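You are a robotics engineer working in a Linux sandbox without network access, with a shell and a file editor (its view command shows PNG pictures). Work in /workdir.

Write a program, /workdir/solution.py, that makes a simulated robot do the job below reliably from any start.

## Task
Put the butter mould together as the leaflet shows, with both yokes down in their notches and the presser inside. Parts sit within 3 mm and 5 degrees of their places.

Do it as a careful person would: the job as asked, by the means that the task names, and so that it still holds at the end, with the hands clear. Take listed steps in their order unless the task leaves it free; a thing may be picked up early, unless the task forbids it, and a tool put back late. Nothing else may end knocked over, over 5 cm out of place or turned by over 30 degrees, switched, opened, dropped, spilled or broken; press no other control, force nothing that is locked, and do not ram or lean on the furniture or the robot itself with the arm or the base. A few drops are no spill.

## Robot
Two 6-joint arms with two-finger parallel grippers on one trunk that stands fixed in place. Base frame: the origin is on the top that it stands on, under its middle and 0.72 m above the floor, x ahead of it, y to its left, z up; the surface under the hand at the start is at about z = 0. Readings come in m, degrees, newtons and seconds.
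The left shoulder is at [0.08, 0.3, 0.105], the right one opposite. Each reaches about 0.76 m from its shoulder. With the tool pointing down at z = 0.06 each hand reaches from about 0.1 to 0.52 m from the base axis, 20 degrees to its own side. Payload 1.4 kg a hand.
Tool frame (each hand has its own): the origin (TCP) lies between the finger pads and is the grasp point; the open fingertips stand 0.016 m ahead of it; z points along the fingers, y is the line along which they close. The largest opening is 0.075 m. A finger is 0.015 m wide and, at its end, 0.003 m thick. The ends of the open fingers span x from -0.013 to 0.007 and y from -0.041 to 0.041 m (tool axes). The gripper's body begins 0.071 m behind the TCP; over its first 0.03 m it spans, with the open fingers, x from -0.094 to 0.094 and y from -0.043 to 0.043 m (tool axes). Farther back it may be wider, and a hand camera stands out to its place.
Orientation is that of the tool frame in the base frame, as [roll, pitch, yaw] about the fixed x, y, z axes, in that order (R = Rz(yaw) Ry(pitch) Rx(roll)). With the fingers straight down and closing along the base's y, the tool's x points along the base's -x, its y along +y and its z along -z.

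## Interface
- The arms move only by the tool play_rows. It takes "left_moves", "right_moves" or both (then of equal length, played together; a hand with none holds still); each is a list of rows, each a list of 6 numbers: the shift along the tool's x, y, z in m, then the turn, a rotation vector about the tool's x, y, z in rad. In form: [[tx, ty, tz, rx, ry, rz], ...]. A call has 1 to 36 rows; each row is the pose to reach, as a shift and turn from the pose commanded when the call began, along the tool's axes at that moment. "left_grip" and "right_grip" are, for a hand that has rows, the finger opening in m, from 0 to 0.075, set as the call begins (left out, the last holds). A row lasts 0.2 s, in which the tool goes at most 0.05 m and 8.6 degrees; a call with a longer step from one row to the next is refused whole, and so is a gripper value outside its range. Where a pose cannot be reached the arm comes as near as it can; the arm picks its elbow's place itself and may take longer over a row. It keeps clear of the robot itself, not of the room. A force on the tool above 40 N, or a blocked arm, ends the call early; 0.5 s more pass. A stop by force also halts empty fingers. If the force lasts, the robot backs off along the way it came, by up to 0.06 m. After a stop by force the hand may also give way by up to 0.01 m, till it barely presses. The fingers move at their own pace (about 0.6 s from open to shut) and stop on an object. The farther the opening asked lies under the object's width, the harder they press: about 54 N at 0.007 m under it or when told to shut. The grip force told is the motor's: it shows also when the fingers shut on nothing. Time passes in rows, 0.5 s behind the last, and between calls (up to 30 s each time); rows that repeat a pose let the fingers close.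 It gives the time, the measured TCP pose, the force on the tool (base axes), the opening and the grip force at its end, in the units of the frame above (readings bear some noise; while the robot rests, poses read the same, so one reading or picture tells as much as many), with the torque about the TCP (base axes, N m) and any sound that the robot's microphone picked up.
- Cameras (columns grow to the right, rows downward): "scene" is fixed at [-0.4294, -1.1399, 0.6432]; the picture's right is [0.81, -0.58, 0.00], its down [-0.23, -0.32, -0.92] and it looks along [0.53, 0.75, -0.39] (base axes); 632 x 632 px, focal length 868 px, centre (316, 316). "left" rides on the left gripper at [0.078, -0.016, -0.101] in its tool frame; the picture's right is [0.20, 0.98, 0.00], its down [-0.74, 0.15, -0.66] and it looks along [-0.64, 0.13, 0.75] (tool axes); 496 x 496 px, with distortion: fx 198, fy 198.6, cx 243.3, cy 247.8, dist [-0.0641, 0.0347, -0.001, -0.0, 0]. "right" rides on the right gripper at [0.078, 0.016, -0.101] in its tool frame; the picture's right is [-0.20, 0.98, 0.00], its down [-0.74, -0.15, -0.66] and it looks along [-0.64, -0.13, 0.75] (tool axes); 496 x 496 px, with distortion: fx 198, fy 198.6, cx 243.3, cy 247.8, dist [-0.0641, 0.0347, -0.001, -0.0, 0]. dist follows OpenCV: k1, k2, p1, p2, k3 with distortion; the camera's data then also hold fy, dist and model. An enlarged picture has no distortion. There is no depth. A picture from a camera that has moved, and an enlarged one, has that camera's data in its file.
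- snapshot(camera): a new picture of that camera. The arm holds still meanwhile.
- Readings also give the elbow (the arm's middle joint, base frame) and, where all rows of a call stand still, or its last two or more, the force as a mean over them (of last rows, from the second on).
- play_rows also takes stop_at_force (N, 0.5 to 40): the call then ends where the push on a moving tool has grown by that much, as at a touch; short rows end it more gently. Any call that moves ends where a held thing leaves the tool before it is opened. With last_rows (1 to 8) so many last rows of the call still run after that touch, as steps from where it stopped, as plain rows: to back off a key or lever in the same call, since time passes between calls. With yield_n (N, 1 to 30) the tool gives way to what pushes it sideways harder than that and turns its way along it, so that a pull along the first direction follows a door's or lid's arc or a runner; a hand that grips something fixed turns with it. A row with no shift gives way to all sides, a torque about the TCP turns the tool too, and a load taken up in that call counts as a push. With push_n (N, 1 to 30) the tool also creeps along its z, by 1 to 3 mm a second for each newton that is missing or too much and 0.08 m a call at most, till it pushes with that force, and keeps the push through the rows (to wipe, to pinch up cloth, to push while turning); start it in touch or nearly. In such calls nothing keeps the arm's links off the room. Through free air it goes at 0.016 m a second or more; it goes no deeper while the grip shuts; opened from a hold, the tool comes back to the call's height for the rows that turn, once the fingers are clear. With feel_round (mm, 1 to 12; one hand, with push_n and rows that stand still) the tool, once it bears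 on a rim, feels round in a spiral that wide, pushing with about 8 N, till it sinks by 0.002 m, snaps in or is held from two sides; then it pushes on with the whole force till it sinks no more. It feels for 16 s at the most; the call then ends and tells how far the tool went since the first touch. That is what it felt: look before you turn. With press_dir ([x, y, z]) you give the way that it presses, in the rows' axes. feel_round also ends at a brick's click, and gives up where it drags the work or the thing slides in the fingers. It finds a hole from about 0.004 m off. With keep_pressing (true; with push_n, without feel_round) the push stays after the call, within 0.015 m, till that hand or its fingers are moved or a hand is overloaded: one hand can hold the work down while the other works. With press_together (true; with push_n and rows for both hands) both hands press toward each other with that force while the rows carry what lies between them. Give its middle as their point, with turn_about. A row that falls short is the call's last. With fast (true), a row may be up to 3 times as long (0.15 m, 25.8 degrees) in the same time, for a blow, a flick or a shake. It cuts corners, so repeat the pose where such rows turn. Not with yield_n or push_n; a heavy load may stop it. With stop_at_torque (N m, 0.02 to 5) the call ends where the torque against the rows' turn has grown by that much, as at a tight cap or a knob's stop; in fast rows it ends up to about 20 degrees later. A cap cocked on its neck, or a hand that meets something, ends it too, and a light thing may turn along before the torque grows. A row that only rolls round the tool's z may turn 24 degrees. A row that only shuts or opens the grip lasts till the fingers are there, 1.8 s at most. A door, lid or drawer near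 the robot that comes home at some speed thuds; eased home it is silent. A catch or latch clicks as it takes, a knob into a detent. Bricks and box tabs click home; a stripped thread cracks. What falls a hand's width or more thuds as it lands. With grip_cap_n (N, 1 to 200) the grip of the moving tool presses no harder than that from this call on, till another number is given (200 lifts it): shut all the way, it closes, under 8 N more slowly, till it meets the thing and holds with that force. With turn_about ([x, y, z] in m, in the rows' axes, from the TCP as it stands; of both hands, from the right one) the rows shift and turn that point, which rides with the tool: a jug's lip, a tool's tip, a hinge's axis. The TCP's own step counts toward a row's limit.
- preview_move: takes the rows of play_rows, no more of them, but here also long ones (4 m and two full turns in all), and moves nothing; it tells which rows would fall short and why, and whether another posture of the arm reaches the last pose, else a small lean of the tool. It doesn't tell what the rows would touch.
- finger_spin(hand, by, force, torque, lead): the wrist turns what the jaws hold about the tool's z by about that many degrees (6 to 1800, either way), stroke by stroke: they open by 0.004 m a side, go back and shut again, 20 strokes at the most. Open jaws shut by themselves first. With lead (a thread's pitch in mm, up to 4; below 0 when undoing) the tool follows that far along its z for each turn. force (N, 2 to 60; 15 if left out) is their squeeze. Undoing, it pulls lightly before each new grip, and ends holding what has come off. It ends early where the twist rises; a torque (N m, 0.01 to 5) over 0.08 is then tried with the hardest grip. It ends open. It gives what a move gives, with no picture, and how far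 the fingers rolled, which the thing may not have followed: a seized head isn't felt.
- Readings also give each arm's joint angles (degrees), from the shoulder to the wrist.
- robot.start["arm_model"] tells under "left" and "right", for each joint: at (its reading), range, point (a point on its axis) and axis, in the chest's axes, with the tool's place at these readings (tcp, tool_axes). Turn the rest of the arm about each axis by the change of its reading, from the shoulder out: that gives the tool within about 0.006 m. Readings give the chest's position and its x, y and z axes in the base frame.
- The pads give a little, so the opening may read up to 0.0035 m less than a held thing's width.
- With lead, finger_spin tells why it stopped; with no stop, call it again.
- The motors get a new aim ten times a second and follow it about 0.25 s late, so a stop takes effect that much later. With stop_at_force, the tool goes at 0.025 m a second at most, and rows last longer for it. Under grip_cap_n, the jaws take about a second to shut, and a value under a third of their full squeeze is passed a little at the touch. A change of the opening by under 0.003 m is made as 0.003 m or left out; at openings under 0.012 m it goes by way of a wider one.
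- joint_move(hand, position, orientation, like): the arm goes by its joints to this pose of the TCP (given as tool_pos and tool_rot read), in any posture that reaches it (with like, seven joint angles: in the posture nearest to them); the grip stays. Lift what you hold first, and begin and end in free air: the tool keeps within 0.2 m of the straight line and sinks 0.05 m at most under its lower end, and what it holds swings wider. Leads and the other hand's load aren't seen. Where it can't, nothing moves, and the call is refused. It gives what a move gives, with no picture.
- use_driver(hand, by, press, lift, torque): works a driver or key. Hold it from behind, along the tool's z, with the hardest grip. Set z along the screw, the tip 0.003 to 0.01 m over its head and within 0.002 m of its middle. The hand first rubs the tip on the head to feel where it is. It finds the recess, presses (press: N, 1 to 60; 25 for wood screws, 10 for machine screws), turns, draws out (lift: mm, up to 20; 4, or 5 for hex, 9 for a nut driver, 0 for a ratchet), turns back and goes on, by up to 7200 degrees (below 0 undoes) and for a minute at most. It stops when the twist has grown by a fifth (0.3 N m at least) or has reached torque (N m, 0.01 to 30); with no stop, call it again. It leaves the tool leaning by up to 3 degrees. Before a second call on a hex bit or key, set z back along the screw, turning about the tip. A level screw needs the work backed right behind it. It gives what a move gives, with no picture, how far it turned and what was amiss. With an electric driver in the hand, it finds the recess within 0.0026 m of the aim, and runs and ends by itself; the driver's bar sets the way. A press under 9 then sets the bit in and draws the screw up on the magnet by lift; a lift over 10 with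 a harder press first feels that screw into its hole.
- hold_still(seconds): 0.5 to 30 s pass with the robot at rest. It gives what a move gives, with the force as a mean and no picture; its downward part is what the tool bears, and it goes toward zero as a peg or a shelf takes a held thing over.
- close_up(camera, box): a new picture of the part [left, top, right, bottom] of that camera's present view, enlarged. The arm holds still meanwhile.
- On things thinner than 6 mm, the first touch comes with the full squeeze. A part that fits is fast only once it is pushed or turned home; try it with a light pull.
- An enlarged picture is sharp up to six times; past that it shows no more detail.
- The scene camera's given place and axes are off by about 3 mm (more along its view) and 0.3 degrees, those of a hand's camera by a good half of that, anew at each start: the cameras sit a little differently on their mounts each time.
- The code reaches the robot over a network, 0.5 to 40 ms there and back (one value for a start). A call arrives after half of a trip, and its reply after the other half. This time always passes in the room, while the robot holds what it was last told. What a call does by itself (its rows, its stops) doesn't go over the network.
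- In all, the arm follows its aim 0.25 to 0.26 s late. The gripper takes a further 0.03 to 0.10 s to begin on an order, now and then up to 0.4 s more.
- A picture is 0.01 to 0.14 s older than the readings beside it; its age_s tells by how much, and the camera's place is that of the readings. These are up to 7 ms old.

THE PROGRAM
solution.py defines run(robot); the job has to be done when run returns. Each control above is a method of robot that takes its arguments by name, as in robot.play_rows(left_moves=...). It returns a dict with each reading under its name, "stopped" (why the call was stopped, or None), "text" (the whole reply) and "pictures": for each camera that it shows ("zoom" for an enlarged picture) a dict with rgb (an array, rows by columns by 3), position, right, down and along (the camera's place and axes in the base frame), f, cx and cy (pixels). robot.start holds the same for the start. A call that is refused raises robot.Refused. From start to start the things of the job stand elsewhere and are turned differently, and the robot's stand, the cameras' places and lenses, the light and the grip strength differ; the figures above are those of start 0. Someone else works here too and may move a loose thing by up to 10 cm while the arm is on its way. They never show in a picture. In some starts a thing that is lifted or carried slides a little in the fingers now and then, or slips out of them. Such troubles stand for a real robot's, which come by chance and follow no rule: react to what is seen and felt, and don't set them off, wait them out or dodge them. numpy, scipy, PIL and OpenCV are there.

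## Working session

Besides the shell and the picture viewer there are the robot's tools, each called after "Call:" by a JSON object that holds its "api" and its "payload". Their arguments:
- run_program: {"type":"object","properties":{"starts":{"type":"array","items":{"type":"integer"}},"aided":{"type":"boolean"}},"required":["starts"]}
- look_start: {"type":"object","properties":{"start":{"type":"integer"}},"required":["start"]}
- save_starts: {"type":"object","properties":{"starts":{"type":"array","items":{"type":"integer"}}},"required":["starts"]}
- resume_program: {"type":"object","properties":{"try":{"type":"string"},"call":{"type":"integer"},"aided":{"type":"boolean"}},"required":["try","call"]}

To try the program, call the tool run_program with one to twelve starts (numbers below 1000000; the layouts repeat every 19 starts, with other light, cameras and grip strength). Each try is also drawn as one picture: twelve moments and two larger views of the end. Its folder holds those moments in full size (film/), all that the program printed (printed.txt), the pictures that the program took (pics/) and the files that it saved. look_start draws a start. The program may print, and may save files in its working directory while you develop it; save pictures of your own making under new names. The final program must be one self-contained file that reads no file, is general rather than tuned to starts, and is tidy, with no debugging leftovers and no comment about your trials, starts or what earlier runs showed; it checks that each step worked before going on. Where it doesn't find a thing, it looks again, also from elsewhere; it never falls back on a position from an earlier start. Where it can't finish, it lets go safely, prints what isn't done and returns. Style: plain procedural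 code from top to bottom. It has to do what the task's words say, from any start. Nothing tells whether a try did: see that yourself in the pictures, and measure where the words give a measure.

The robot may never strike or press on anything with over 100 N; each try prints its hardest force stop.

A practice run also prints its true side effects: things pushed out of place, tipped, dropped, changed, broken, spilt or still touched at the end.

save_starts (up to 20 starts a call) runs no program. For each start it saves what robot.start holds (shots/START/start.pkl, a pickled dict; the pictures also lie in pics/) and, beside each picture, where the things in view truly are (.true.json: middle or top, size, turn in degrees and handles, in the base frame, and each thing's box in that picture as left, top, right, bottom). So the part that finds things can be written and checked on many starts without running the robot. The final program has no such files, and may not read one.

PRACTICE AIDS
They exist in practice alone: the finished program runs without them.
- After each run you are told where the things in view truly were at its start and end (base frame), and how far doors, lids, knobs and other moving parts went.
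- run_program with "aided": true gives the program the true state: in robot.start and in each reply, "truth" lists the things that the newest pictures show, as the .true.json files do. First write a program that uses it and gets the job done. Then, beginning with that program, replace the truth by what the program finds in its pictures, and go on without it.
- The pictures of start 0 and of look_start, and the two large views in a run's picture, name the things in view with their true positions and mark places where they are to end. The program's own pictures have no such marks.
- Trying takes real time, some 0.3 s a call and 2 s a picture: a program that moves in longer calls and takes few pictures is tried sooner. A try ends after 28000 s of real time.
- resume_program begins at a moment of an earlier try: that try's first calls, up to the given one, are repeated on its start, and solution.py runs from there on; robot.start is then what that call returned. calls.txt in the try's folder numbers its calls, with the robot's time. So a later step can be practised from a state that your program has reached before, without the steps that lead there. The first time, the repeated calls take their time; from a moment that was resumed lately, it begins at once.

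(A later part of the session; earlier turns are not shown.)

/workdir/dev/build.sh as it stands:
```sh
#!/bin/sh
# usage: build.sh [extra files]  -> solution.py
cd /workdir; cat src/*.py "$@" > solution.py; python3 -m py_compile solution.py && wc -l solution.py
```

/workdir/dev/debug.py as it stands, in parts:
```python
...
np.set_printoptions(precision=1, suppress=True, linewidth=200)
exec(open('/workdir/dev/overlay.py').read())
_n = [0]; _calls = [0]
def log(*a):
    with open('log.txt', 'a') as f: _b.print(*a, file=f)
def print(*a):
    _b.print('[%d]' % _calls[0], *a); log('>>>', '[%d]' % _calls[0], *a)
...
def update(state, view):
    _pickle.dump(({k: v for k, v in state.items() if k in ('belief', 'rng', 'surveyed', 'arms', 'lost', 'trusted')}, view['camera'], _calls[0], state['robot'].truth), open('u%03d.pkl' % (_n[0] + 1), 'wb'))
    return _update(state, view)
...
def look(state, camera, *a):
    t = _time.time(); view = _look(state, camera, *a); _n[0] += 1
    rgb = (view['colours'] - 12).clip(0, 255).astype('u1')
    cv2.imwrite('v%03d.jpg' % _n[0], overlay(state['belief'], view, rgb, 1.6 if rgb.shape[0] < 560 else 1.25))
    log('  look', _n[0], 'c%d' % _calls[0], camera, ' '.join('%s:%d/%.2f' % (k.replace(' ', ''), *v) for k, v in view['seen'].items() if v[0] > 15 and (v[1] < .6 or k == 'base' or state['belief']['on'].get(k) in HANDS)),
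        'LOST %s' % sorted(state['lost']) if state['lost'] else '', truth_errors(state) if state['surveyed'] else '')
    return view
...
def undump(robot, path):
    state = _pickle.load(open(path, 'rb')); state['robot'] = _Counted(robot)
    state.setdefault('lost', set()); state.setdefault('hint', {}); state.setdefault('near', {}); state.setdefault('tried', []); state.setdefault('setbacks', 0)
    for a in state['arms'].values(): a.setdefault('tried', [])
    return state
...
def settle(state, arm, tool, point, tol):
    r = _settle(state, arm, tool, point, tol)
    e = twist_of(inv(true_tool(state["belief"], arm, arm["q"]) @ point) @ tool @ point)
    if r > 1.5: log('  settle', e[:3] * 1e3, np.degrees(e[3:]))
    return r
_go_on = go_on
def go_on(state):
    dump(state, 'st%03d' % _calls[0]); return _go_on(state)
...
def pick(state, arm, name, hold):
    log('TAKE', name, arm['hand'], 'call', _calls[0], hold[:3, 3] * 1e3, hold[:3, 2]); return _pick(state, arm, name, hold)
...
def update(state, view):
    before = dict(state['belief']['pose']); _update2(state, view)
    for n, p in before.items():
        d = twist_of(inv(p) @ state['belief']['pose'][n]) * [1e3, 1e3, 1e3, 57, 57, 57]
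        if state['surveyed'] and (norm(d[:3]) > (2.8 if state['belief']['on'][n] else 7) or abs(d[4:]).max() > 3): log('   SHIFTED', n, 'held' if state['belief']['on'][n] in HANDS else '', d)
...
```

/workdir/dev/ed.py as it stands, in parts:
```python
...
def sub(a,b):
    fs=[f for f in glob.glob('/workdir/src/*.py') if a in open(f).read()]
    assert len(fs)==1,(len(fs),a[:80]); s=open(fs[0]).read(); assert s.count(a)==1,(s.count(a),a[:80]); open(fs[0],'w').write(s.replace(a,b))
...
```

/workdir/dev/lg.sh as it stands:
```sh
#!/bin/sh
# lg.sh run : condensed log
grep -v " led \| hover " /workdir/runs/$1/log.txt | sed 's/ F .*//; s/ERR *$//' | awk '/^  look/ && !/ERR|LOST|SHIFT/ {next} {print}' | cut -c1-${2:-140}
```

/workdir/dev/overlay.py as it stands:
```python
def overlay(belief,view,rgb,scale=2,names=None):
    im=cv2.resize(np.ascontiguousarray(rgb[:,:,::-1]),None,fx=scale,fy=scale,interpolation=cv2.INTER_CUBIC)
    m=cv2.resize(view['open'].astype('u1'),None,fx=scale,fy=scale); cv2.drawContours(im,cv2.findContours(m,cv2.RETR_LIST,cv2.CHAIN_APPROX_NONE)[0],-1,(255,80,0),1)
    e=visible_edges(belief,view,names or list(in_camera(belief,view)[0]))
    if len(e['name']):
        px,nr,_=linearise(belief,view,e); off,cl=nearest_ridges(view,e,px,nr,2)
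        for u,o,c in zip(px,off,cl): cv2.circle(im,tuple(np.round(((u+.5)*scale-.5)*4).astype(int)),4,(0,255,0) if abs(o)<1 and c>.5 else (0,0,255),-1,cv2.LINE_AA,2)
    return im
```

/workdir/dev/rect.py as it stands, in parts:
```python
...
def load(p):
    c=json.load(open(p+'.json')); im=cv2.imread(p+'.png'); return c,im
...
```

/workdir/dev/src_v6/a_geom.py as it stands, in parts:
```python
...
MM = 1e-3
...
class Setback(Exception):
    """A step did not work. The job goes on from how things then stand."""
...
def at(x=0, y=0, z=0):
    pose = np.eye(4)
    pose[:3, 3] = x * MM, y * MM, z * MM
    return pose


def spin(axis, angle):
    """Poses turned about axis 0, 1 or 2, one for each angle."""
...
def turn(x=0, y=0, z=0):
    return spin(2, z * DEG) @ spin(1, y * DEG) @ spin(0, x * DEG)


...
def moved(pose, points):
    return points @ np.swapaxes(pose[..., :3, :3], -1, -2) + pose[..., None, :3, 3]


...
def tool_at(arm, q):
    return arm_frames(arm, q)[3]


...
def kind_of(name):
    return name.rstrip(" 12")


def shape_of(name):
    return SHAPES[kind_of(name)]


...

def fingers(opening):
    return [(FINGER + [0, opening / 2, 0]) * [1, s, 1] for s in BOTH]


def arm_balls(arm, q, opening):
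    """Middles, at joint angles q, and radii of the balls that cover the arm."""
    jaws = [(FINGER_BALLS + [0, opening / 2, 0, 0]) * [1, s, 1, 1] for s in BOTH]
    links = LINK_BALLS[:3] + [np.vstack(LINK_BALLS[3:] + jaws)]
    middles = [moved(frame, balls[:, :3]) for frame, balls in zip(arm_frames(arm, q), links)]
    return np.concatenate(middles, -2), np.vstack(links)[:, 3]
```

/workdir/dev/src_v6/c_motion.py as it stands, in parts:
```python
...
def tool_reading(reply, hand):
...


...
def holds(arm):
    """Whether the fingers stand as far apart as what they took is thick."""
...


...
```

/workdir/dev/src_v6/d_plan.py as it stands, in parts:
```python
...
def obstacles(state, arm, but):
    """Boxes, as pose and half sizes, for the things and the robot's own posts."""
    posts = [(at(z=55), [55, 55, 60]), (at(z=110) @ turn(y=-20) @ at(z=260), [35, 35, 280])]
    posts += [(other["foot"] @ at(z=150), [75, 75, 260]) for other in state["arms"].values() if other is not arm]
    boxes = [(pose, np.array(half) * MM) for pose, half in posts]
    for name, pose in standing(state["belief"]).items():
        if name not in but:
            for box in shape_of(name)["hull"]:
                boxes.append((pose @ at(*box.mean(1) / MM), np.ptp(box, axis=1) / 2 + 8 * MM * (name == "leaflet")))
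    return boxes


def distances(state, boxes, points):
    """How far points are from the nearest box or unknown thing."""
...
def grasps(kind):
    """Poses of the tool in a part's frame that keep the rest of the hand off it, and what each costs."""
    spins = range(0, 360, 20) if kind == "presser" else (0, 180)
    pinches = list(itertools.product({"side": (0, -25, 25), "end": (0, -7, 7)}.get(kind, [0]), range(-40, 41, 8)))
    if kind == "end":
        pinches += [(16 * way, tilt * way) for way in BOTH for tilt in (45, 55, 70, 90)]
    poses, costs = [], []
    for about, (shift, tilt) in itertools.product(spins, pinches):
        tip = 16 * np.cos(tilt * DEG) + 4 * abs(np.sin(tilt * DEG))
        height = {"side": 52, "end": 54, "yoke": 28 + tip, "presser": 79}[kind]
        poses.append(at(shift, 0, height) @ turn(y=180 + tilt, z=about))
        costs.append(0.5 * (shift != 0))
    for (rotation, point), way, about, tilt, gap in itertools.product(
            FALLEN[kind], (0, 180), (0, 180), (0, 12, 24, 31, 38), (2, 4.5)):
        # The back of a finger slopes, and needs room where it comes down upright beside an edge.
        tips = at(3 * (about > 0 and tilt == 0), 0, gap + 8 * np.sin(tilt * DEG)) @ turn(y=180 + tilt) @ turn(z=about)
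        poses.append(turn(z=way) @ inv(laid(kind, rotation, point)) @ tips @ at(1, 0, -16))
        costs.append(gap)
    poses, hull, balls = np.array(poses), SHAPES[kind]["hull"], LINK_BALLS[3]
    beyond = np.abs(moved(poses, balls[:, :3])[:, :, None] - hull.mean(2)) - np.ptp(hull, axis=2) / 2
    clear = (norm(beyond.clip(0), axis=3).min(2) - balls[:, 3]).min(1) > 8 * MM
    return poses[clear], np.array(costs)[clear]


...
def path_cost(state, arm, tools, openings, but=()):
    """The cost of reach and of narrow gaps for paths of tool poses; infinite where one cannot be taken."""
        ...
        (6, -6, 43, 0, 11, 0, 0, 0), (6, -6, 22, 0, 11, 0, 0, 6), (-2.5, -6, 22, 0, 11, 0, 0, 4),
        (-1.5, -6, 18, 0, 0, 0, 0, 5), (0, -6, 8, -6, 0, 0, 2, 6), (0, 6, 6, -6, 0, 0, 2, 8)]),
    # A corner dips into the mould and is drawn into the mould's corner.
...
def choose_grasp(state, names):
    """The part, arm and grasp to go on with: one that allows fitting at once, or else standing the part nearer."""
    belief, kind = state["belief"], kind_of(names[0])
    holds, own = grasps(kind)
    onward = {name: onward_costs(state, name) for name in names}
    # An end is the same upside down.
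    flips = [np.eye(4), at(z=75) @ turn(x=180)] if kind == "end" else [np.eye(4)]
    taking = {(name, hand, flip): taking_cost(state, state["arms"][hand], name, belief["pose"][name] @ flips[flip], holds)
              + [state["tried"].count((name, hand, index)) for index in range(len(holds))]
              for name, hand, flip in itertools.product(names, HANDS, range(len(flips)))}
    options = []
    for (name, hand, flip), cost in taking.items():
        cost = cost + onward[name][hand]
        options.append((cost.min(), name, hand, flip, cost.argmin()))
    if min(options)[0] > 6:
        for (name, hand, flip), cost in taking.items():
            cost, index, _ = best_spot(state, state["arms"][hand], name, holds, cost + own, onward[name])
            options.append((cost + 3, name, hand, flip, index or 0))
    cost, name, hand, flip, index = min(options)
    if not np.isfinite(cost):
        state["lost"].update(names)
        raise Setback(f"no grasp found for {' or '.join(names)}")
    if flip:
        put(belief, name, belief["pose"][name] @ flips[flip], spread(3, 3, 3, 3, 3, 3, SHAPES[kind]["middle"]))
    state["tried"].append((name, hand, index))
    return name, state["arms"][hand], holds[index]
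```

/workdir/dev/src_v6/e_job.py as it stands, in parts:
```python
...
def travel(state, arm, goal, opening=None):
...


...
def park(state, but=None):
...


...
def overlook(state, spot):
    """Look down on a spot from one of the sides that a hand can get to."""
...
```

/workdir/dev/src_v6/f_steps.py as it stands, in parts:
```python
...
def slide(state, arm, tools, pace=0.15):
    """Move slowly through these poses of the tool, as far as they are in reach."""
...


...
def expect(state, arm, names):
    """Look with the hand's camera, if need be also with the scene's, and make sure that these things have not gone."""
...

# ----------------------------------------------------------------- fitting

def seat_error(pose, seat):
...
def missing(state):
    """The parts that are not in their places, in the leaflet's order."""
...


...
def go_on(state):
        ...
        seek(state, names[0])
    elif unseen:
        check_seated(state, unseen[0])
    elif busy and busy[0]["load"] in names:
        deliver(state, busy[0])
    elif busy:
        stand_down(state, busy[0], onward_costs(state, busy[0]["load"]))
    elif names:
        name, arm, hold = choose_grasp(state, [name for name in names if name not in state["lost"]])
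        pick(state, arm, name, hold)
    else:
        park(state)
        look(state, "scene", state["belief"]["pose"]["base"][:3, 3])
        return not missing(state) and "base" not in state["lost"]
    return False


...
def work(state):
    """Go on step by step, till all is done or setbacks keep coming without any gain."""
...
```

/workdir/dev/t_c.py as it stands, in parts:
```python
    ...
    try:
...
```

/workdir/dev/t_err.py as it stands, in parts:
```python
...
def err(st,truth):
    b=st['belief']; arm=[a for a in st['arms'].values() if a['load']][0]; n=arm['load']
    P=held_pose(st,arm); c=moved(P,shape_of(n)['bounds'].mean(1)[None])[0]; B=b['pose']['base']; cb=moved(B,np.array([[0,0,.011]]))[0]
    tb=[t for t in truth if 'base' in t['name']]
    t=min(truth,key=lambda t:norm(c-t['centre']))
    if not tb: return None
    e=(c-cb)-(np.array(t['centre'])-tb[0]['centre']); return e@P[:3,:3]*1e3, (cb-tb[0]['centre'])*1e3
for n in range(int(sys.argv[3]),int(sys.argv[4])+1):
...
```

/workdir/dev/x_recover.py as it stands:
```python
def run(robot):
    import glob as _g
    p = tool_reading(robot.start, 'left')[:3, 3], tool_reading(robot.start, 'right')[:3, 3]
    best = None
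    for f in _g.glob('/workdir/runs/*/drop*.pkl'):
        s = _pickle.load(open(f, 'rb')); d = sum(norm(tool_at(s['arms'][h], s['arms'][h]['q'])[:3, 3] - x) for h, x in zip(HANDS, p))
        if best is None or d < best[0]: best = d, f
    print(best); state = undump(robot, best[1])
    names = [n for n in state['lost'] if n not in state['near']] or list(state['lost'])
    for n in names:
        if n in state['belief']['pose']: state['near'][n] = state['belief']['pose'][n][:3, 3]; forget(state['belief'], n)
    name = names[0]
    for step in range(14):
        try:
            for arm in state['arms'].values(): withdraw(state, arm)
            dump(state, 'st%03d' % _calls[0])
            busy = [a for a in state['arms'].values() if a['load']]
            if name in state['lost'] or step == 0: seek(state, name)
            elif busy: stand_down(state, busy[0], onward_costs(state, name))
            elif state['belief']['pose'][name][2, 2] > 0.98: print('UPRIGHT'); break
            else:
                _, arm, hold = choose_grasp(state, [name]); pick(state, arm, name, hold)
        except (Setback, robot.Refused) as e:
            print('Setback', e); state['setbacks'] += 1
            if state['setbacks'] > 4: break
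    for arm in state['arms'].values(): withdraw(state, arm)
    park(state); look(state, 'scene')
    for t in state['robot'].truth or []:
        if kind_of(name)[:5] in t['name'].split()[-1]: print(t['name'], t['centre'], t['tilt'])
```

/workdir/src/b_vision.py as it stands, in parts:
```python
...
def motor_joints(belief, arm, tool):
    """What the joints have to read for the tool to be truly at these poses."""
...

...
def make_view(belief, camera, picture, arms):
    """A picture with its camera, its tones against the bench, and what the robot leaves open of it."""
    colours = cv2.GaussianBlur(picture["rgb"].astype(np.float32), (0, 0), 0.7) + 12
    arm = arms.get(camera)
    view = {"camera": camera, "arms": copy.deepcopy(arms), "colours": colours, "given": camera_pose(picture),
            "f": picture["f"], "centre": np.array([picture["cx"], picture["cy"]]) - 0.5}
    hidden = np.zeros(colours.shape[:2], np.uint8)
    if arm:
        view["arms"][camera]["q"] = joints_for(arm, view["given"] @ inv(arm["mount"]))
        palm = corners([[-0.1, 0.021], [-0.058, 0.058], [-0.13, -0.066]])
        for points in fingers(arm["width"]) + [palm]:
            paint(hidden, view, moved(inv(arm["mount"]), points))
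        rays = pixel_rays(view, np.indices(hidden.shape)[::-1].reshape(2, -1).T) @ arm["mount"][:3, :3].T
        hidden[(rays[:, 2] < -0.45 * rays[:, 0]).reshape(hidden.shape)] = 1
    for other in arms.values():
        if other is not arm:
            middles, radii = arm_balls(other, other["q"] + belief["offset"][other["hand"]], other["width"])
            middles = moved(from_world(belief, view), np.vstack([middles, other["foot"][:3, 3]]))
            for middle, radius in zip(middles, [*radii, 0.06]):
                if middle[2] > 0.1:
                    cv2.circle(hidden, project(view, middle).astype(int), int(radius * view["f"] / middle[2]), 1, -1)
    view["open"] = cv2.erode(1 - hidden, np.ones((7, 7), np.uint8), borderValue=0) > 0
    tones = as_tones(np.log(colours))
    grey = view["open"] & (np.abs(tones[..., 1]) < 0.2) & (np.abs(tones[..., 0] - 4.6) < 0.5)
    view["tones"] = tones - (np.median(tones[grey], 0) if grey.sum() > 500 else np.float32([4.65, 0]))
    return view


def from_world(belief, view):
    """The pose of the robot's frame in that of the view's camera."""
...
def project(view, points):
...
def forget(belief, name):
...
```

```bash
cd /workdir; python3 - <<'E'
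import sys; sys.path.insert(0,'/workdir/dev')
from ed import *
sub("(0, -6, 8, -6, 0, 0, 2, 6), (0, 6, 6, -6, 0, 0, 2, 8)]),","(0, -6, 8, -6, 0, 0, 2, 6), (0, 10, 6, -6, 0, 0, 2, 10)]),")
sub('"presser": 79}','"presser": 75}')
# trunk post in the views
sub("""def fingers(opening):""",'''TRUNK = at(z=110) @ turn(y=-20)
TRUNK_BALLS = np.array([[0, 0, 0.05, 0.06], *([*moved(TRUNK, [[0, 0, z]])[0], 0.03] for z in np.arange(0, 0.55, 0.02))])


def fingers(opening):''')
sub("""    for other in arms.values():
        if other is not arm:
            middles, radii = arm_balls(other, other["q"] + belief["offset"][other["hand"]], other["width"])
            middles = moved(from_world(belief, view), np.vstack([middles, other["foot"][:3, 3]]))
            for middle, radius in zip(middles, [*radii, 0.06]):
                if middle[2] > 0.1:
                    cv2.circle(hidden, project(view, middle).astype(int), int(radius * view["f"] / middle[2]), 1, -1)
""","""    balls = list(TRUNK_BALLS)
    for other in arms.values():
        if other is not arm:
            balls += [*np.c_[arm_balls(other, other["q"] + belief["offset"][other["hand"]], other["width"])],
                      [*other["foot"][:3, 3], 0.06]]
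    balls = np.array(balls)
    for middle, radius in zip(moved(from_world(belief, view), balls[:, :3]), balls[:, 3]):
        if middle[2] > 0.1:
            cv2.circle(hidden, project(view, middle).astype(int), int(radius * view["f"] / middle[2]), 1, -1)
""")
sub("(at(z=110) @ turn(y=-20) @ at(z=260), [35, 35, 280])]","(TRUNK @ at(z=260), [35, 35, 280])]")
sub('''    """The part, arm and grasp to go on with: one that allows fitting at once, or else standing the part nearer."""''',
'''    """The part, arm and grasp to go on with, if any: one that allows fitting at once, or else standing the part nearer."""''')
sub('''        state["lost"].update(names)
        raise Setback(f"no grasp found for {' or '.join(names)}")
''','''        return None
''')
open('/workdir/src/d_plan.py','a').write('''

def choose_push(state, name):
    """The arm and the path of its shut fingers that best push a part into the open, and within easy reach."""
    rng = state["rng"]
    points = moved(state["belief"]["pose"][name], shape_of(name)["faces"][0])
    best = np.inf, None, None
    for arm, point in itertools.product(state["arms"].values(), rng.choice(points, 250)):
        frame = at(*point[:2] / MM, max(point[2] / MM - 6, 3)) @ spin(2, rng.uniform(0, 2 * np.pi))
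        along, aside, _ = moved(inv(frame), points).T / MM
        rear = along[np.abs(aside) < 12].min()
        hand = turn(z=rng.uniform(0, 360)) @ turn(y=180 + rng.uniform(-25, 25)) @ at(z=-16)
        tools = frame @ [at(rear + x, 0, z) for x, z in [(-20, 70), (-20, 35), (-20, 0), (5, 0), (30, 0), (55, 0), (45, 70)]] @ hand
        shifted = points[::4] + np.multiply.outer([0, 12, 30, 55], frame[:3, 0])[:, None] * MM
        room = distances(state, obstacles(state, arm, [name]), shifted).min(1) / MM
        if room.min() > min(room[0] - 1, 10):
            off_reach = abs(norm((shifted[-1].mean(0) - arm["foot"][:3, 3])[:2]) / MM - 300)
            cost = abs(aside.mean()) / 10 + off_reach / 40 - min(room[-1], 50) / 8
            if cost < best[0]:
                cost += path_cost(state, arm, tools[None, :3], 0)[0] + path_cost(state, arm, tools[None, 3:], 0, [name])[0]
                best = min(best, (cost, arm, tools), key=lambda option: option[0])
    return best[1:]
''')
sub('''# ----------------------------------------------------------------- fitting
''','''def nudge(state, name):
    """Push a part that no grasp gets at out into the open."""
    arm, tools = choose_push(state, name)
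    state["lost"].add(name)
    if arm is None:
        raise Setback(f"there is no way to get at {name}")
    park(state, arm["hand"])
    travel(state, arm, motor_joints(state["belief"], arm, tools[0]), 0)
    expect(state, arm, [name])
    slide(state, arm, tools[1:3])
    settle(state, arm, tools[2], np.eye(4), (4, 4, 2, 5, 5, 5))
    state["near"][name] = tools[-1, :3, 3] * [1, 1, 0]
    forget(state["belief"], name)
    state["lost"].add(name)
    slide(state, arm, tools[3:], 0.12)


# ----------------------------------------------------------------- fitting
''')
sub('''        name, arm, hold = choose_grasp(state, [name for name in names if name not in state["lost"]])
        pick(state, arm, name, hold)
    else:
        park(state)
        look(state, "scene", state["belief"]["pose"]["base"][:3, 3])
        return not missing(state) and "base" not in state["lost"]
    return False
''','''        names = [name for name in names if name not in state["lost"]]
        choice = choose_grasp(state, names)
        if choice:
            pick(state, *choice)
        else:
            nudge(state, names[0])
    else:
        return inspect(state)
    return False
''')
sub('''def go_on(state):''','''def inspect(state):
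    """Look down on the finished mould. If that raises no doubt, take the hands away and give True."""
    view = overlook(state, state["belief"]["pose"]["base"][:3, 3])
    state["lost"] |= view["denies"] & {"yoke 1", "yoke 2", "presser"} - view["confirms"]
    if "base" not in view["confirms"] or state["lost"]:
        return False
    park(state)
    return True


def go_on(state):''')
sub('return name, state["arms"][hand], holds[index]','return state["arms"][hand], name, holds[index]')
E
sed -i 's/n,arm,h=choose_grasp(s,\[name\]); print(f,n,arm\[.hand.\],h\[:3,3\]\*1e3,h\[:3,2\],/r=choose_grasp(s,[name]); print(f,r and (r[1],r[0]["hand"],r[2][:3,3]*1e3,r[2][:3,2]),/' dev/t_c.py; sed -i 's/_, arm, hold = choose_grasp(state, \[name\]); pick(state, arm, name, hold)/c = choose_grasp(state, [name]); pick(state, *c) if c else nudge(state, name)/' dev/x_recover.py
cat >> dev/debug.py <<'E'
_nudge = nudge
def nudge(state, name):
    log('NUDGE', name, 'call', _calls[0]); return _nudge(state, name)
E
cat > dev/t_push.py <<'E'
import sys; sys.path.insert(0,'/workdir/dev')
from lib import *
np.set_printoptions(precision=1)
for f,name in zip(sys.argv[1::2],sys.argv[2::2]):
    s=pickle.load(open('/workdir/runs/'+f+'.pkl','rb')); s.setdefault('hint',{}); s['setbacks']=0; t=time.time()
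    arm,tools=choose_push(s,name); print(f,(s['belief']['pose'][name]@shape_of(name)['middle'])[:3,3]*1e3,arm and (arm['hand'],tools[2,:3,3]*1e3,tools[5,:3,3]*1e3,tools[2,:3,2]),'%.1fs'%(time.time()-t))
E
python3 dev/t_c.py 026_start42/st294 presser 027_start46/st186 "end 1" ; python3 dev/t_push.py 026_start42/st294 presser 027_start46/st186 "end 1" 027_start45/st288 "yoke 1"; for s in 51 52 54 55 56 58 60; do c=$(grep "TAKE presser" runs/028_start$s/log.txt | head -1 | awk '{print $5}'); grep "TAKE presser" runs/028_start$s/log.txt | head -1; python3 dev/t_c.py 028_start$s/st$c presser; done
```

```text
026_start42/st294 None 0.3s
027_start46/st186 None 0.1s
026_start42/st294 [ 369.1 -274.7   19.6] ('right', array([ 314.9, -317.8,   38.7]), array([ 374.3, -272. ,   38.7]), array([-0.,  0., -1.])) 0.3s
027_start46/st186 [ 377.3 -295.3   25.3] ('right', array([ 304. , -282.6,   44.2]), array([ 378.5, -291.1,   44.2]), array([ 0.3, -0.2, -0.9])) 0.3s
027_start45/st288 [350.5 201.7  18.8] ('left', array([332.8, 167.9,  33.5]), array([335.1, 242.8,  33.5]), array([ 0.3,  0.1, -1. ])) 0.4s
TAKE presser right call 267 [ 0.  0. 79.] [ 0.   0.3 -1. ]
028_start51/st267 ('presser', 'right', array([ 0.,  0., 75.]), array([ 0. ,  0.3, -1. ])) 0.4s
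TAKE presser right call 243 [ 0.  0. 79.] [ 0.  -0.3 -1. ]
028_start52/st243 ('presser', 'right', array([ 0.,  0., 75.]), array([ 0. , -0.3, -1. ])) 0.3s
TAKE presser right call 255 [ 0.  0. 79.] [ 0.  -0.3 -1. ]
028_start54/st255 ('presser', 'right', array([ 0.,  0., 75.]), array([ 0. , -0.3, -1. ])) 0.4s
TAKE presser right call 260 [ 0.  0. 79.] [ 0.  -0.3 -1. ]
028_start55/st260 ('presser', 'right', array([ 0.,  0., 75.]), array([ 0. , -0.3, -1. ])) 0.2s
TAKE presser right call 207 [ 0.  0. 79.] [-0.1 -0.1 -1. ]
028_start56/st207 ('presser', 'right', array([ 0.,  0., 75.]), array([-0.1, -0.1, -1. ])) 0.4s
TAKE presser right call 269 [ 0.  0. 79.] [ 0.2  0.4 -0.9]
028_start58/st269 ('presser', 'right', array([ 0.,  0., 75.]), array([ 0.2,  0.4, -0.9])) 0.3s
TAKE presser right call 361 [ 0.  0. 79.] [ 0.1 -0.4 -0.9]
028_start60/st361 ('presser', 'right', array([ 0.,  0., 75.]), array([ 0.1, -0.4, -0.9])) 0.4s
```

```bash
cd /workdir; cat > dev/x_resume.py <<'E'


def run(robot):
    state = undump(robot, '/workdir/runs/' + open('/workdir/dev/resume_from').read().strip() + '.pkl'); state['setbacks'] = 0
    for a in state['arms'].values(): log('resume offset', (tool_at(a, a['q']) - tool_reading(robot.start, a['hand']))[:3, 3] * 1e3)
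    print('done' if work(state) else 'NOT DONE')
E
echo 026_start42/st294 > dev/resume_from; dev/build.sh dev/debug.py dev/x_resume.py; sed -n 292,297p runs/026_start42/calls.txt
```

```text
2201 solution.py
292 557.7 s close_up
293 562.4 s play_rows
294 562.4 s close_up
295 566.7 s play_rows
296 566.7 s close_up
297 568.9 s play_rows
```

Call:
{"api": "resume_program", "payload": {"try": "026_start42", "call": 294, "aided": true}}

```text
start 42: the program ran to its end; ended at 717 s after 89 calls; force stops 0; side effects: none; picture: runs/029_start42/film.png
truly, at the start (base frame, m): carved mould base middle [0.34, -0.151, 0.011], turned -122.0 degrees; mould side middle [0.295, 0.068, 0.046], turned 0.0 degrees; mould end middle [0.275, -0.384, 0.046], turned -90.0 degrees; mould yoke middle [0.274, 0.156, 0.019], turned 98.0 degrees; mould side middle [0.295, 0.012, 0.046], turned 0.0 degrees; mould end middle [0.275, -0.436, 0.046], turned -90.0 degrees; mould yoke middle [0.265, 0.275, 0.019], turned 53.0 degrees; butter presser middle [0.431, -0.403, 0.05], turned 112.0 degrees; leaflet middle [0.62, -0.19, 0.133], turned -94.0 degrees; cream crock middle [0.635, 0.3, 0.075], turned -90.0 degrees; butter crock middle [0.645, -0.66, 0.045], turned -90.0 degrees
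truly, at the end (base frame, m): carved mould base middle [0.34, -0.148, 0.011], turned -123.0 degrees; mould side middle [0.37, -0.168, 0.05], turned -123.0 degrees; mould end middle [0.307, -0.199, 0.05], turned -123.0 degrees; mould yoke middle [0.297, -0.214, 0.076], turned 57.0 degrees; mould side middle [0.309, -0.129, 0.05], turned 57.0 degrees; mould end middle [0.372, -0.098, 0.05], turned -123.0 degrees; mould yoke middle [0.381, -0.083, 0.076], turned 57.0 degrees; butter presser middle [0.338, -0.149, 0.072], turned -123.0 degrees
[19]   !! play_rows stopped in row 6 (right hand): the held thing left the tool; the commanded pose is now the measured one []
[20] Setback: presser has left the fingers
[89] done
```

```bash
cd /workdir; dev/lg.sh 029_start42 | head -70
```

```text
resume offset [ 0.1 -0.7 -0.6]
resume offset [-0.   0.2 -0.1]
   FOUND presser [ 359.8 -282.2   31. ] up [-2.8  9.1 -3.2] 1.6s
TAKE presser right call 4 [-0.   6.3 88.9] [ 0.  -1.  -0.3]
  settle [ 2.2  0.9 -2.5] [ 0.1 -0.7  0.3]
>>> [19]   !! play_rows stopped in row 6 (right hand): the held thing left the tool; the commanded pose is now the measured one []
>>> [20] Setback: presser has left the fingers
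   sought presser near [ 395.9 -249.   116. ] 1.2s
  look 7 c24 right base:116/0.63 end1:20/0.55 LOST ['presser'] 
   sought presser near [ 395.9 -249.   116. ] 1.6s
  look 8 c26 scene base:164/0.70 LOST ['presser'] 
   FOUND presser [ 351.4 -283.    28.2] up [-2.5  9.1 -3.3] 1.6s
TAKE presser right call 30 [-0.   6.3 88.9] [ 0.  -1.  -0.3]
  settle [ 2.3  0.2 -3.3] [-0.4 -0.   0.7]
STAND presser call 46
  look 15 c49 right presser:26/0.35   ERR presser[1 2 2]
   SHIFTED presser held [-0.  -6.6 -2.9 -4.2  0.2  2.4]
TAKE presser right call 57 [ 0.  0. 75.] [ 0.1 -0.2 -1. ]
 fit presser call 70 right (-1, 1) hold [ 0.2 -1.  75.1]
      end [ 0.7  0.1 -1. ] [-0.1  0.1  0.1]
  base moved [ 0.1 -0.4] 0.1 q [ 27.   5. 105.  56.   5.  34.]
>>> [89] done
```

View /workdir/runs/029_start42/film.png

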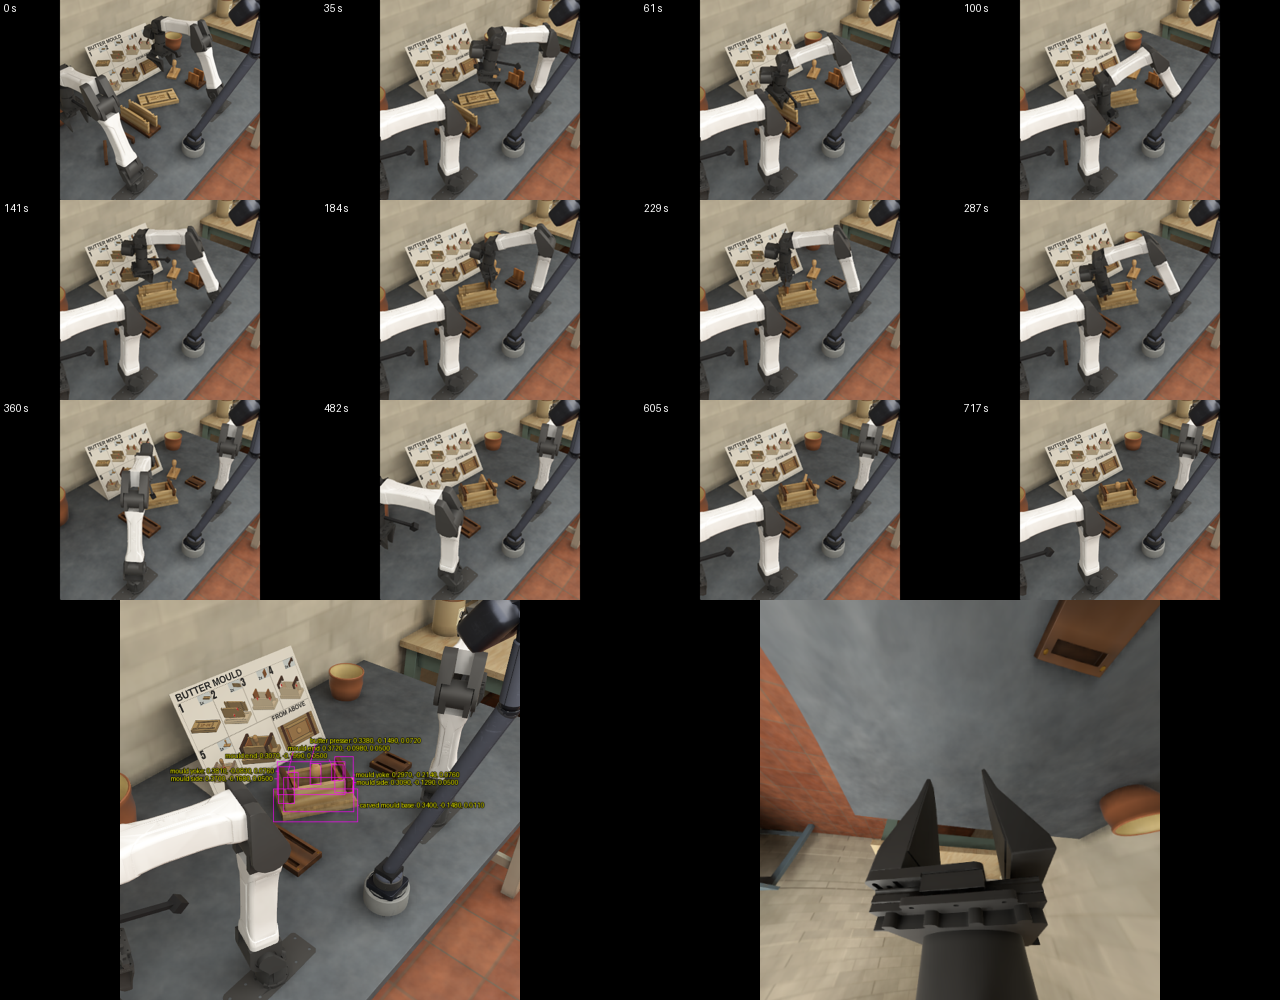

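```bash
cd /workdir; cat > dev/x_nudge.py <<'E'


# ===== forced nudges (practice only) =====
_choose = choose_grasp
_nudged = set()
def choose_grasp(state, names):
    odd = [n for n in names if state['belief']['pose'][n][2, 2] < 0.9 and kind_of(n) not in _nudged]
    if odd:
        _nudged.add(kind_of(odd[0])); names[:] = odd; return None
    return _choose(state, names)
E
dev/build.sh dev/debug.py dev/x_drops.py dev/x_nudge.py
```

```text
2234 solution.py
```

Call:
{"api": "run_program", "payload": {"starts": [61,62,63,64,65,66,67,68], "aided": true}}

```text
start 61: the program ran to its end; ended at 1003 s after 507 calls; force stops 0; side effects: none; picture: runs/030_start61/film.png
truly, at the start (base frame, m): carved mould base middle [0.34, -0.151, 0.011], turned -122.0 degrees; mould side middle [0.295, 0.068, 0.046], turned 0.0 degrees; mould end middle [0.275, -0.384, 0.046], turned -90.0 degrees; mould yoke middle [0.274, 0.156, 0.019], turned 98.0 degrees; mould side middle [0.295, 0.012, 0.046], turned 0.0 degrees; mould end middle [0.275, -0.436, 0.046], turned -90.0 degrees; mould yoke middle [0.265, 0.275, 0.019], turned 53.0 degrees; butter presser middle [0.431, -0.403, 0.05], turned 112.0 degrees; leaflet middle [0.62, -0.19, 0.133], turned -94.0 degrees; cream crock middle [0.635, 0.3, 0.075], turned -90.0 degrees; butter crock middle [0.645, -0.66, 0.045], turned -90.0 degrees
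truly, at the end (base frame, m): carved mould base middle [0.339, -0.149, 0.011], turned -123.0 degrees; mould side middle [0.309, -0.129, 0.05], turned 56.0 degrees; mould end middle [0.372, -0.098, 0.05], turned -123.0 degrees; mould yoke middle [0.382, -0.084, 0.076], turned 56.0 degrees; mould side middle [0.369, -0.169, 0.05], turned -124.0 degrees; mould end middle [0.305, -0.199, 0.05], turned -123.0 degrees; mould yoke middle [0.296, -0.214, 0.076], turned -123.0 degrees; butter presser middle [0.339, -0.15, 0.072], turned 57.0 degrees
[31]   !! play_rows None ['heard: thud']
[32] Setback: side 2 has left the fingers
[84] Setback: side 1 faces the other way
[161] Setback: end 1 has left the fingers
[344]   !! play_rows None ['heard: thud']
[345] Setback: yoke 2 has left the fingers
[378] Setback: yoke 2 did not go home
[467]   !! play_rows None ['heard: thud']
[468] Setback: presser has left the fingers
[507] The mould is put together.

start 62: the program ran to its end; ended at 1003 s after 511 calls; force stops 0; side effects: none; picture: runs/030_start62/film.png
truly, at the start (base frame, m): carved mould base middle [0.236, 0.029, 0.011], turned 15.0 degrees; mould side middle [0.345, 0.268, 0.046], turned 0.0 degrees; mould end middle [0.325, -0.184, 0.046], turned -90.0 degrees; mould yoke middle [0.213, 0.345, 0.019], turned 89.0 degrees; mould side middle [0.345, 0.212, 0.046], turned 0.0 degrees; mould end middle [0.325, -0.236, 0.046], turned -90.0 degrees; mould yoke middle [0.444, -0.033, 0.019], turned -179.0 degrees; butter presser middle [0.237, -0.408, 0.05], turned 47.0 degrees; leaflet middle [0.615, 0.016, 0.133], turned -97.0 degrees; butter crock middle [0.695, -0.46, 0.045], turned -90.0 degrees; cream crock middle [0.685,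 0.5, 0.075], turned -90.0 degrees
truly, at the end (base frame, m): carved mould base middle [0.241, 0.032, 0.011], turned 15.0 degrees; mould side middle [0.25, -0.003, 0.05], turned -165.0 degrees; mould end middle [0.183, 0.016, 0.05], turned 15.0 degrees; mould yoke middle [0.316, 0.052, 0.076], turned 15.0 degrees; mould side middle [0.231, 0.067, 0.05], turned 15.0 degrees; mould end middle [0.299, 0.047, 0.05], turned -165.0 degrees; mould yoke middle [0.166, 0.012, 0.076], turned -165.0 degrees; butter presser middle [0.24, 0.032, 0.072], turned -166.0 degrees
[39] Setback: the things on the bench were not all found
[73]   !! play_rows None ['heard: thud']
[74] Setback: side 1 has left the fingers
[144] Setback: side 1 is not seen where it should be
[241]   !! play_rows None ['heard: thud']
[242] Setback: end 2 has left the fingers
[363]   !! play_rows None ['heard: thud']
[364] Setback: yoke 2 has left the fingers
[392]   !! play_rows stopped in row 12 (left hand): the held thing left the tool; the commanded pose is now the measured one ['heard: thud']
[393] Setback: yoke 2 has left the fingers
[399] Setback: yoke 2 lies in another way
[472]   !! play_rows None ['heard: thud']
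[473] Setback: presser has left the fingers
[511] The mould is put together.

start 63: the program ran to its end; ended at 1813 s after 817 calls; force stops 0; side effects: none; picture: runs/030_start63/film.png
truly, at the start (base frame, m): carved mould base middle [0.396, -0.184, 0.011], turned -129.0 degrees; mould side middle [0.345, 0.068, 0.046], turned 0.0 degrees; mould end middle [0.325, -0.384, 0.046], turned -90.0 degrees; mould yoke middle [0.47, 0.238, 0.019], turned 111.0 degrees; mould side middle [0.345, 0.012, 0.046], turned 0.0 degrees; mould end middle [0.325, -0.436, 0.046], turned -90.0 degrees; mould yoke middle [0.346, 0.124, 0.019], turned 95.0 degrees; butter presser middle [0.349, -0.586, 0.05], turned 72.0 degrees; leaflet middle [0.648, -0.266, 0.133], turned -85.0 degrees; cream crock middle [0.685, 0.3, 0.075], turned -90.0 degrees
truly, at the end (base frame, m): carved mould base middle [0.413, -0.15, 0.011], turned -136.0 degrees; mould side middle [0.437, -0.176, 0.05], turned -136.0 degrees; mould end middle [0.369, -0.191, 0.05], turned -136.0 degrees; mould yoke middle [0.468, -0.095, 0.076], turned -136.0 degrees; mould side middle [0.387, -0.124, 0.05], turned 44.0 degrees; mould end middle [0.455, -0.108, 0.05], turned -136.0 degrees; mould yoke middle [0.356, -0.204, 0.076], turned 45.0 degrees; butter presser middle [0.226, -0.625, 0.022], turned 27.0 degrees
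[67]   !! play_rows None ['heard: thud']
[68] Setback: side 1 has left the fingers
[198]   !! play_rows None ['heard: thud']
[199] Setback: end 2 has left the fingers
[321]   !! play_rows None ['heard: thud']
[322] Setback: yoke 2 has left the fingers
[371] Setback: yoke 2 has been moved
[490] Setback: the fingers did not close on yoke 2
[609]   !! play_rows None ['heard: thud']
[610] Setback: presser has left the fingers
[817] Not done: presser

start 64: the program ran to its end; ended at 931 s after 483 calls; force stops 0; side effects: bm presser was dropped, not set down; bm side0 was dropped, not set down; picture: runs/030_start64/film.png
truly, at the start (base frame, m): carved mould base middle [0.25, -0.216, 0.011], turned 164.0 degrees; mould side middle [0.295, 0.018, 0.046], turned 0.0 degrees; mould end middle [0.275, -0.434, 0.046], turned -90.0 degrees; mould yoke middle [0.346, 0.202, 0.019], turned -80.0 degrees; mould side middle [0.295, -0.038, 0.046], turned 0.0 degrees; mould end middle [0.275, -0.486, 0.046], turned -90.0 degrees; mould yoke middle [0.392, -0.097, 0.019], turned 74.0 degrees; butter presser middle [0.329, -0.575, 0.05], turned -160.0 degrees; cream crock middle [0.635, 0.25, 0.075], turned -90.0 degrees; leaflet middle [0.571, -0.348, 0.133], turned -88.0 degrees
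truly, at the end (base frame, m): carved mould base middle [0.251, -0.214, 0.011], turned 165.0 degrees; mould side middle [0.241, -0.249, 0.05], turned 165.0 degrees; mould end middle [0.309, -0.229, 0.05], turned -15.0 degrees; mould yoke middle [0.175, -0.194, 0.076], turned 165.0 degrees; mould side middle [0.26, -0.179, 0.05], turned -15.0 degrees; mould end middle [0.192, -0.199, 0.05], turned 165.0 degrees; mould yoke middle [0.326, -0.234, 0.076], turned 165.0 degrees; butter presser middle [0.25, -0.214, 0.072], turned 165.0 degrees
[64]   !! play_rows None ['heard: thud']
[65] Setback: side 1 has left the fingers
[216]   !! play_rows None ['heard: thud']
[217] Setback: end 2 has left the fingers
[345]   !! play_rows None ['heard: thud']
[346] Setback: yoke 2 has left the fingers
[397]   !! play_rows None ['heard: thud']
[398] Setback: presser has left the fingers
[483] The mould is put together.

start 65: the program ran to its end; ended at 1358 s after 563 calls; force stops 0; side effects: bm end0 on the floor; picture: runs/030_start65/film.png
truly, at the start (base frame, m): carved mould base middle [0.319, -0.154, 0.011], turned 117.0 degrees; mould side middle [0.345, 0.118, 0.046], turned 0.0 degrees; mould end middle [0.325, -0.334, 0.046], turned -90.0 degrees; mould yoke middle [0.148, 0.163, 0.019], turned -57.0 degrees; mould side middle [0.345, 0.062, 0.046], turned 0.0 degrees; mould end middle [0.325, -0.386, 0.046], turned -90.0 degrees; mould yoke middle [0.443, 0.243, 0.019], turned -61.0 degrees; butter presser middle [0.326, -0.543, 0.05], turned 92.0 degrees; cream crock middle [0.685, 0.35, 0.075], turned -90.0 degrees; leaflet middle [0.658, -0.111, 0.133], turned -100.0 degrees; butter crock middle [0.695, -0.61, 0.045], turned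 -90.0 degrees
truly, at the end (base frame, m): carved mould base middle [0.317, -0.154, 0.011], turned 116.0 degrees; mould side middle [0.349, -0.137, 0.05], turned -64.0 degrees; mould yoke middle [0.148, 0.163, 0.019], turned -57.0 degrees; mould side middle [0.284, -0.17, 0.05], turned 116.0 degrees; mould end middle [0.29, -0.1, 0.05], turned -63.0 degrees; mould yoke middle [0.443, 0.243, 0.019], turned -61.0 degrees; butter presser middle [0.326, -0.543, 0.05], turned 92.0 degrees
[23] Setback: side 2 faces the other way
[52]   !! play_rows None ['heard: thud']
[53] Setback: side 2 has left the fingers
[164] Setback: end 1 has left the fingers
[220] Setback: end 1 has been moved
[260]   !! play_rows stopped in row 35 (left hand): the held thing left the tool; the commanded pose is now the measured one ['heard: thud']
[261]   !! joint_move None ['heard: thud']
[261] Setback: end 1 has left the fingers
[262]   !! play_rows None ['heard: thud']
[313] Setback: end 1 is not found
[362] Setback: end 1 is not found
[411] Setback: end 1 is not found
[461] Setback: end 1 is not found
[510] Setback: end 1 is not found
[562] Setback: end 1 is not found
[563] Not done: end 1, yoke 1, yoke 2, presser

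start 66: the program ran to its end; ended at 1131 s after 538 calls; force stops 0; side effects: none; picture: runs/030_start66/film.png
truly, at the start (base frame, m): carved mould base middle [0.231, -0.067, 0.011], turned -161.0 degrees; mould side middle [0.345, 0.168, 0.046], turned 0.0 degrees; mould end middle [0.325, -0.284, 0.046], turned -90.0 degrees; mould yoke middle [0.337, 0.252, 0.019], turned -76.0 degrees; mould side middle [0.345, 0.112, 0.046], turned 0.0 degrees; mould end middle [0.325, -0.336, 0.046], turned -90.0 degrees; mould yoke middle [0.309, 0.331, 0.019], turned 131.0 degrees; butter presser middle [0.437, -0.157, 0.05], turned 92.0 degrees; cream crock middle [0.685, 0.4, 0.075], turned -90.0 degrees; leaflet middle [0.637, 0.01, 0.133], turned -77.0 degrees; butter crock middle [0.695, -0.56, 0.045], turned -90.0 degrees
truly, at the end (base frame, m): carved mould base middle [0.243, -0.062, 0.011], turned -163.0 degrees; mould side middle [0.254, -0.096, 0.05], turned -163.0 degrees; mould end middle [0.301, -0.044, 0.05], turned 17.0 degrees; mould yoke middle [0.235, 0.036, 0.007], turned -72.0 degrees; mould side middle [0.233, -0.027, 0.05], turned 17.0 degrees; mould end middle [0.186, -0.079, 0.05], turned 17.0 degrees; mould yoke middle [0.169, -0.085, 0.076], turned 17.0 degrees; butter presser middle [0.398, -0.217, 0.05], turned 72.0 degrees
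[34] Setback: side 1 has left the fingers
[86] Setback: side 1 is not between the fingers
[164]   !! play_rows None ['heard: thud']
[165] Setback: end 1 has left the fingers
[287] Setback: yoke 2 has left the fingers
[337] Setback: yoke 2 is not seen where it should be
[373] Setback: yoke 2 is not between the fingers
[390] Setback: the fingers did not close on yoke 2
[395] Setback: yoke 2 is not seen where it should be
[402] Setback: yoke 2 is not seen where it should be
[409] Setback: yoke 2 has been moved
[458] Setback: yoke 2 has been moved
[488] Setback: yoke 2 has been moved
[533]   !! play_rows stopped in row 8 (left hand): the held thing left the tool; the commanded pose is now the measured one []
[534] Setback: yoke 2 has left the fingers
[538] Not done: yoke 2, presser

start 67: the program ran to its end; ended at 960 s after 506 calls; force stops 0; side effects: bm presser was dropped, not set down; bm side1 was dropped, not set down; picture: runs/030_start67/film.png
truly, at the start (base frame, m): carved mould base middle [0.35, -0.279, 0.011], turned -55.0 degrees; mould side middle [0.295, 0.018, 0.046], turned 0.0 degrees; mould end middle [0.275, -0.434, 0.046], turned -90.0 degrees; mould yoke middle [0.392, 0.077, 0.019], turned -76.0 degrees; mould side middle [0.295, -0.038, 0.046], turned 0.0 degrees; mould end middle [0.275, -0.486, 0.046], turned -90.0 degrees; mould yoke middle [0.227, 0.156, 0.019], turned -179.0 degrees; butter presser middle [0.349, -0.623, 0.05], turned 8.0 degrees; leaflet middle [0.576, -0.373, 0.133], turned -90.0 degrees; cream crock middle [0.635, 0.25, 0.075], turned -90.0 degrees
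truly, at the end (base frame, m): carved mould base middle [0.348, -0.28, 0.011], turned -55.0 degrees; mould side middle [0.378, -0.259, 0.05], turned -55.0 degrees; mould end middle [0.314, -0.231, 0.05], turned -55.0 degrees; mould yoke middle [0.304, -0.216, 0.076], turned 125.0 degrees; mould side middle [0.319, -0.301, 0.05], turned 125.0 degrees; mould end middle [0.383, -0.329, 0.05], turned -55.0 degrees; mould yoke middle [0.393, -0.344, 0.076], turned 125.0 degrees; butter presser middle [0.347, -0.281, 0.072], turned 125.0 degrees
[34]   !! play_rows None ['heard: thud']
[35] Setback: side 2 has left the fingers
[186] Setback: end 1 has left the fingers
[213] Setback: the fingers did not close on end 1
[229] Setback: the fingers did not close on end 1
[343]   !! play_rows None ['heard: thud']
[344] Setback: yoke 1 has left the fingers
[381] Setback: yoke 1 is not seen where it should be
[464]   !! play_rows None ['heard: thud']
[465] Setback: presser has left the fingers
[506] The mould is put together.

start 68: the program ran to its end; ended at 401 s after 211 calls; force stops 0; side effects: none; picture: runs/030_start68/film.png
truly, at the start (base frame, m): carved mould base middle [0.429, -0.135, 0.011], turned 175.0 degrees; mould side middle [0.345, 0.168, 0.046], turned 0.0 degrees; mould end middle [0.325, -0.284, 0.046], turned -90.0 degrees; mould yoke middle [0.359, 0.266, 0.019], turned 176.0 degrees; mould side middle [0.345, 0.112, 0.046], turned 0.0 degrees; mould end middle [0.325, -0.336, 0.046], turned -90.0 degrees; mould yoke middle [0.21, -0.036, 0.019], turned 84.0 degrees; butter presser middle [0.243, -0.546, 0.05], turned -10.0 degrees; cream crock middle [0.685, 0.4, 0.075], turned -90.0 degrees; leaflet middle [0.678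, -0.115, 0.133], turned -93.0 degrees; butter crock middle [0.695, -0.56, 0.045], turned -90.0 degrees
truly, at the end (base frame, m): carved mould base middle [0.431, -0.134, 0.011], turned 174.0 degrees; mould side middle [0.434, -0.098, 0.05], turned -6.0 degrees; mould end middle [0.371, -0.128, 0.05], turned -6.0 degrees; mould yoke middle [0.359, 0.266, 0.019], turned 176.0 degrees; mould side middle [0.427, -0.171, 0.05], turned 174.0 degrees; mould end middle [0.138, -0.307, 0.005], turned 92.0 degrees; mould yoke middle [0.21, -0.036, 0.019], turned 84.0 degrees; butter presser middle [0.243, -0.546, 0.05], turned -10.0 degrees
[34]   !! play_rows None ['heard: thud']
[35] Setback: side 2 has left the fingers
[159]   !! play_rows None ['heard: thud']
[160] Setback: end 2 has left the fingers
[165] Setback: there is no way to get at end 2
[203] Setback: there is no way to get at end 2
[204] Setback: there is no way to get at end 2
[205] Setback: there is no way to get at end 2
[206] Setback: there is no way to get at end 2
[207] Setback: there is no way to get at end 2
[208] Setback: there is no way to get at end 2
[209] Setback: there is no way to get at end 2
[210] Setback: there is no way to get at end 2
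[211] Not done: end 2, yoke 1, yoke 2, presser
```

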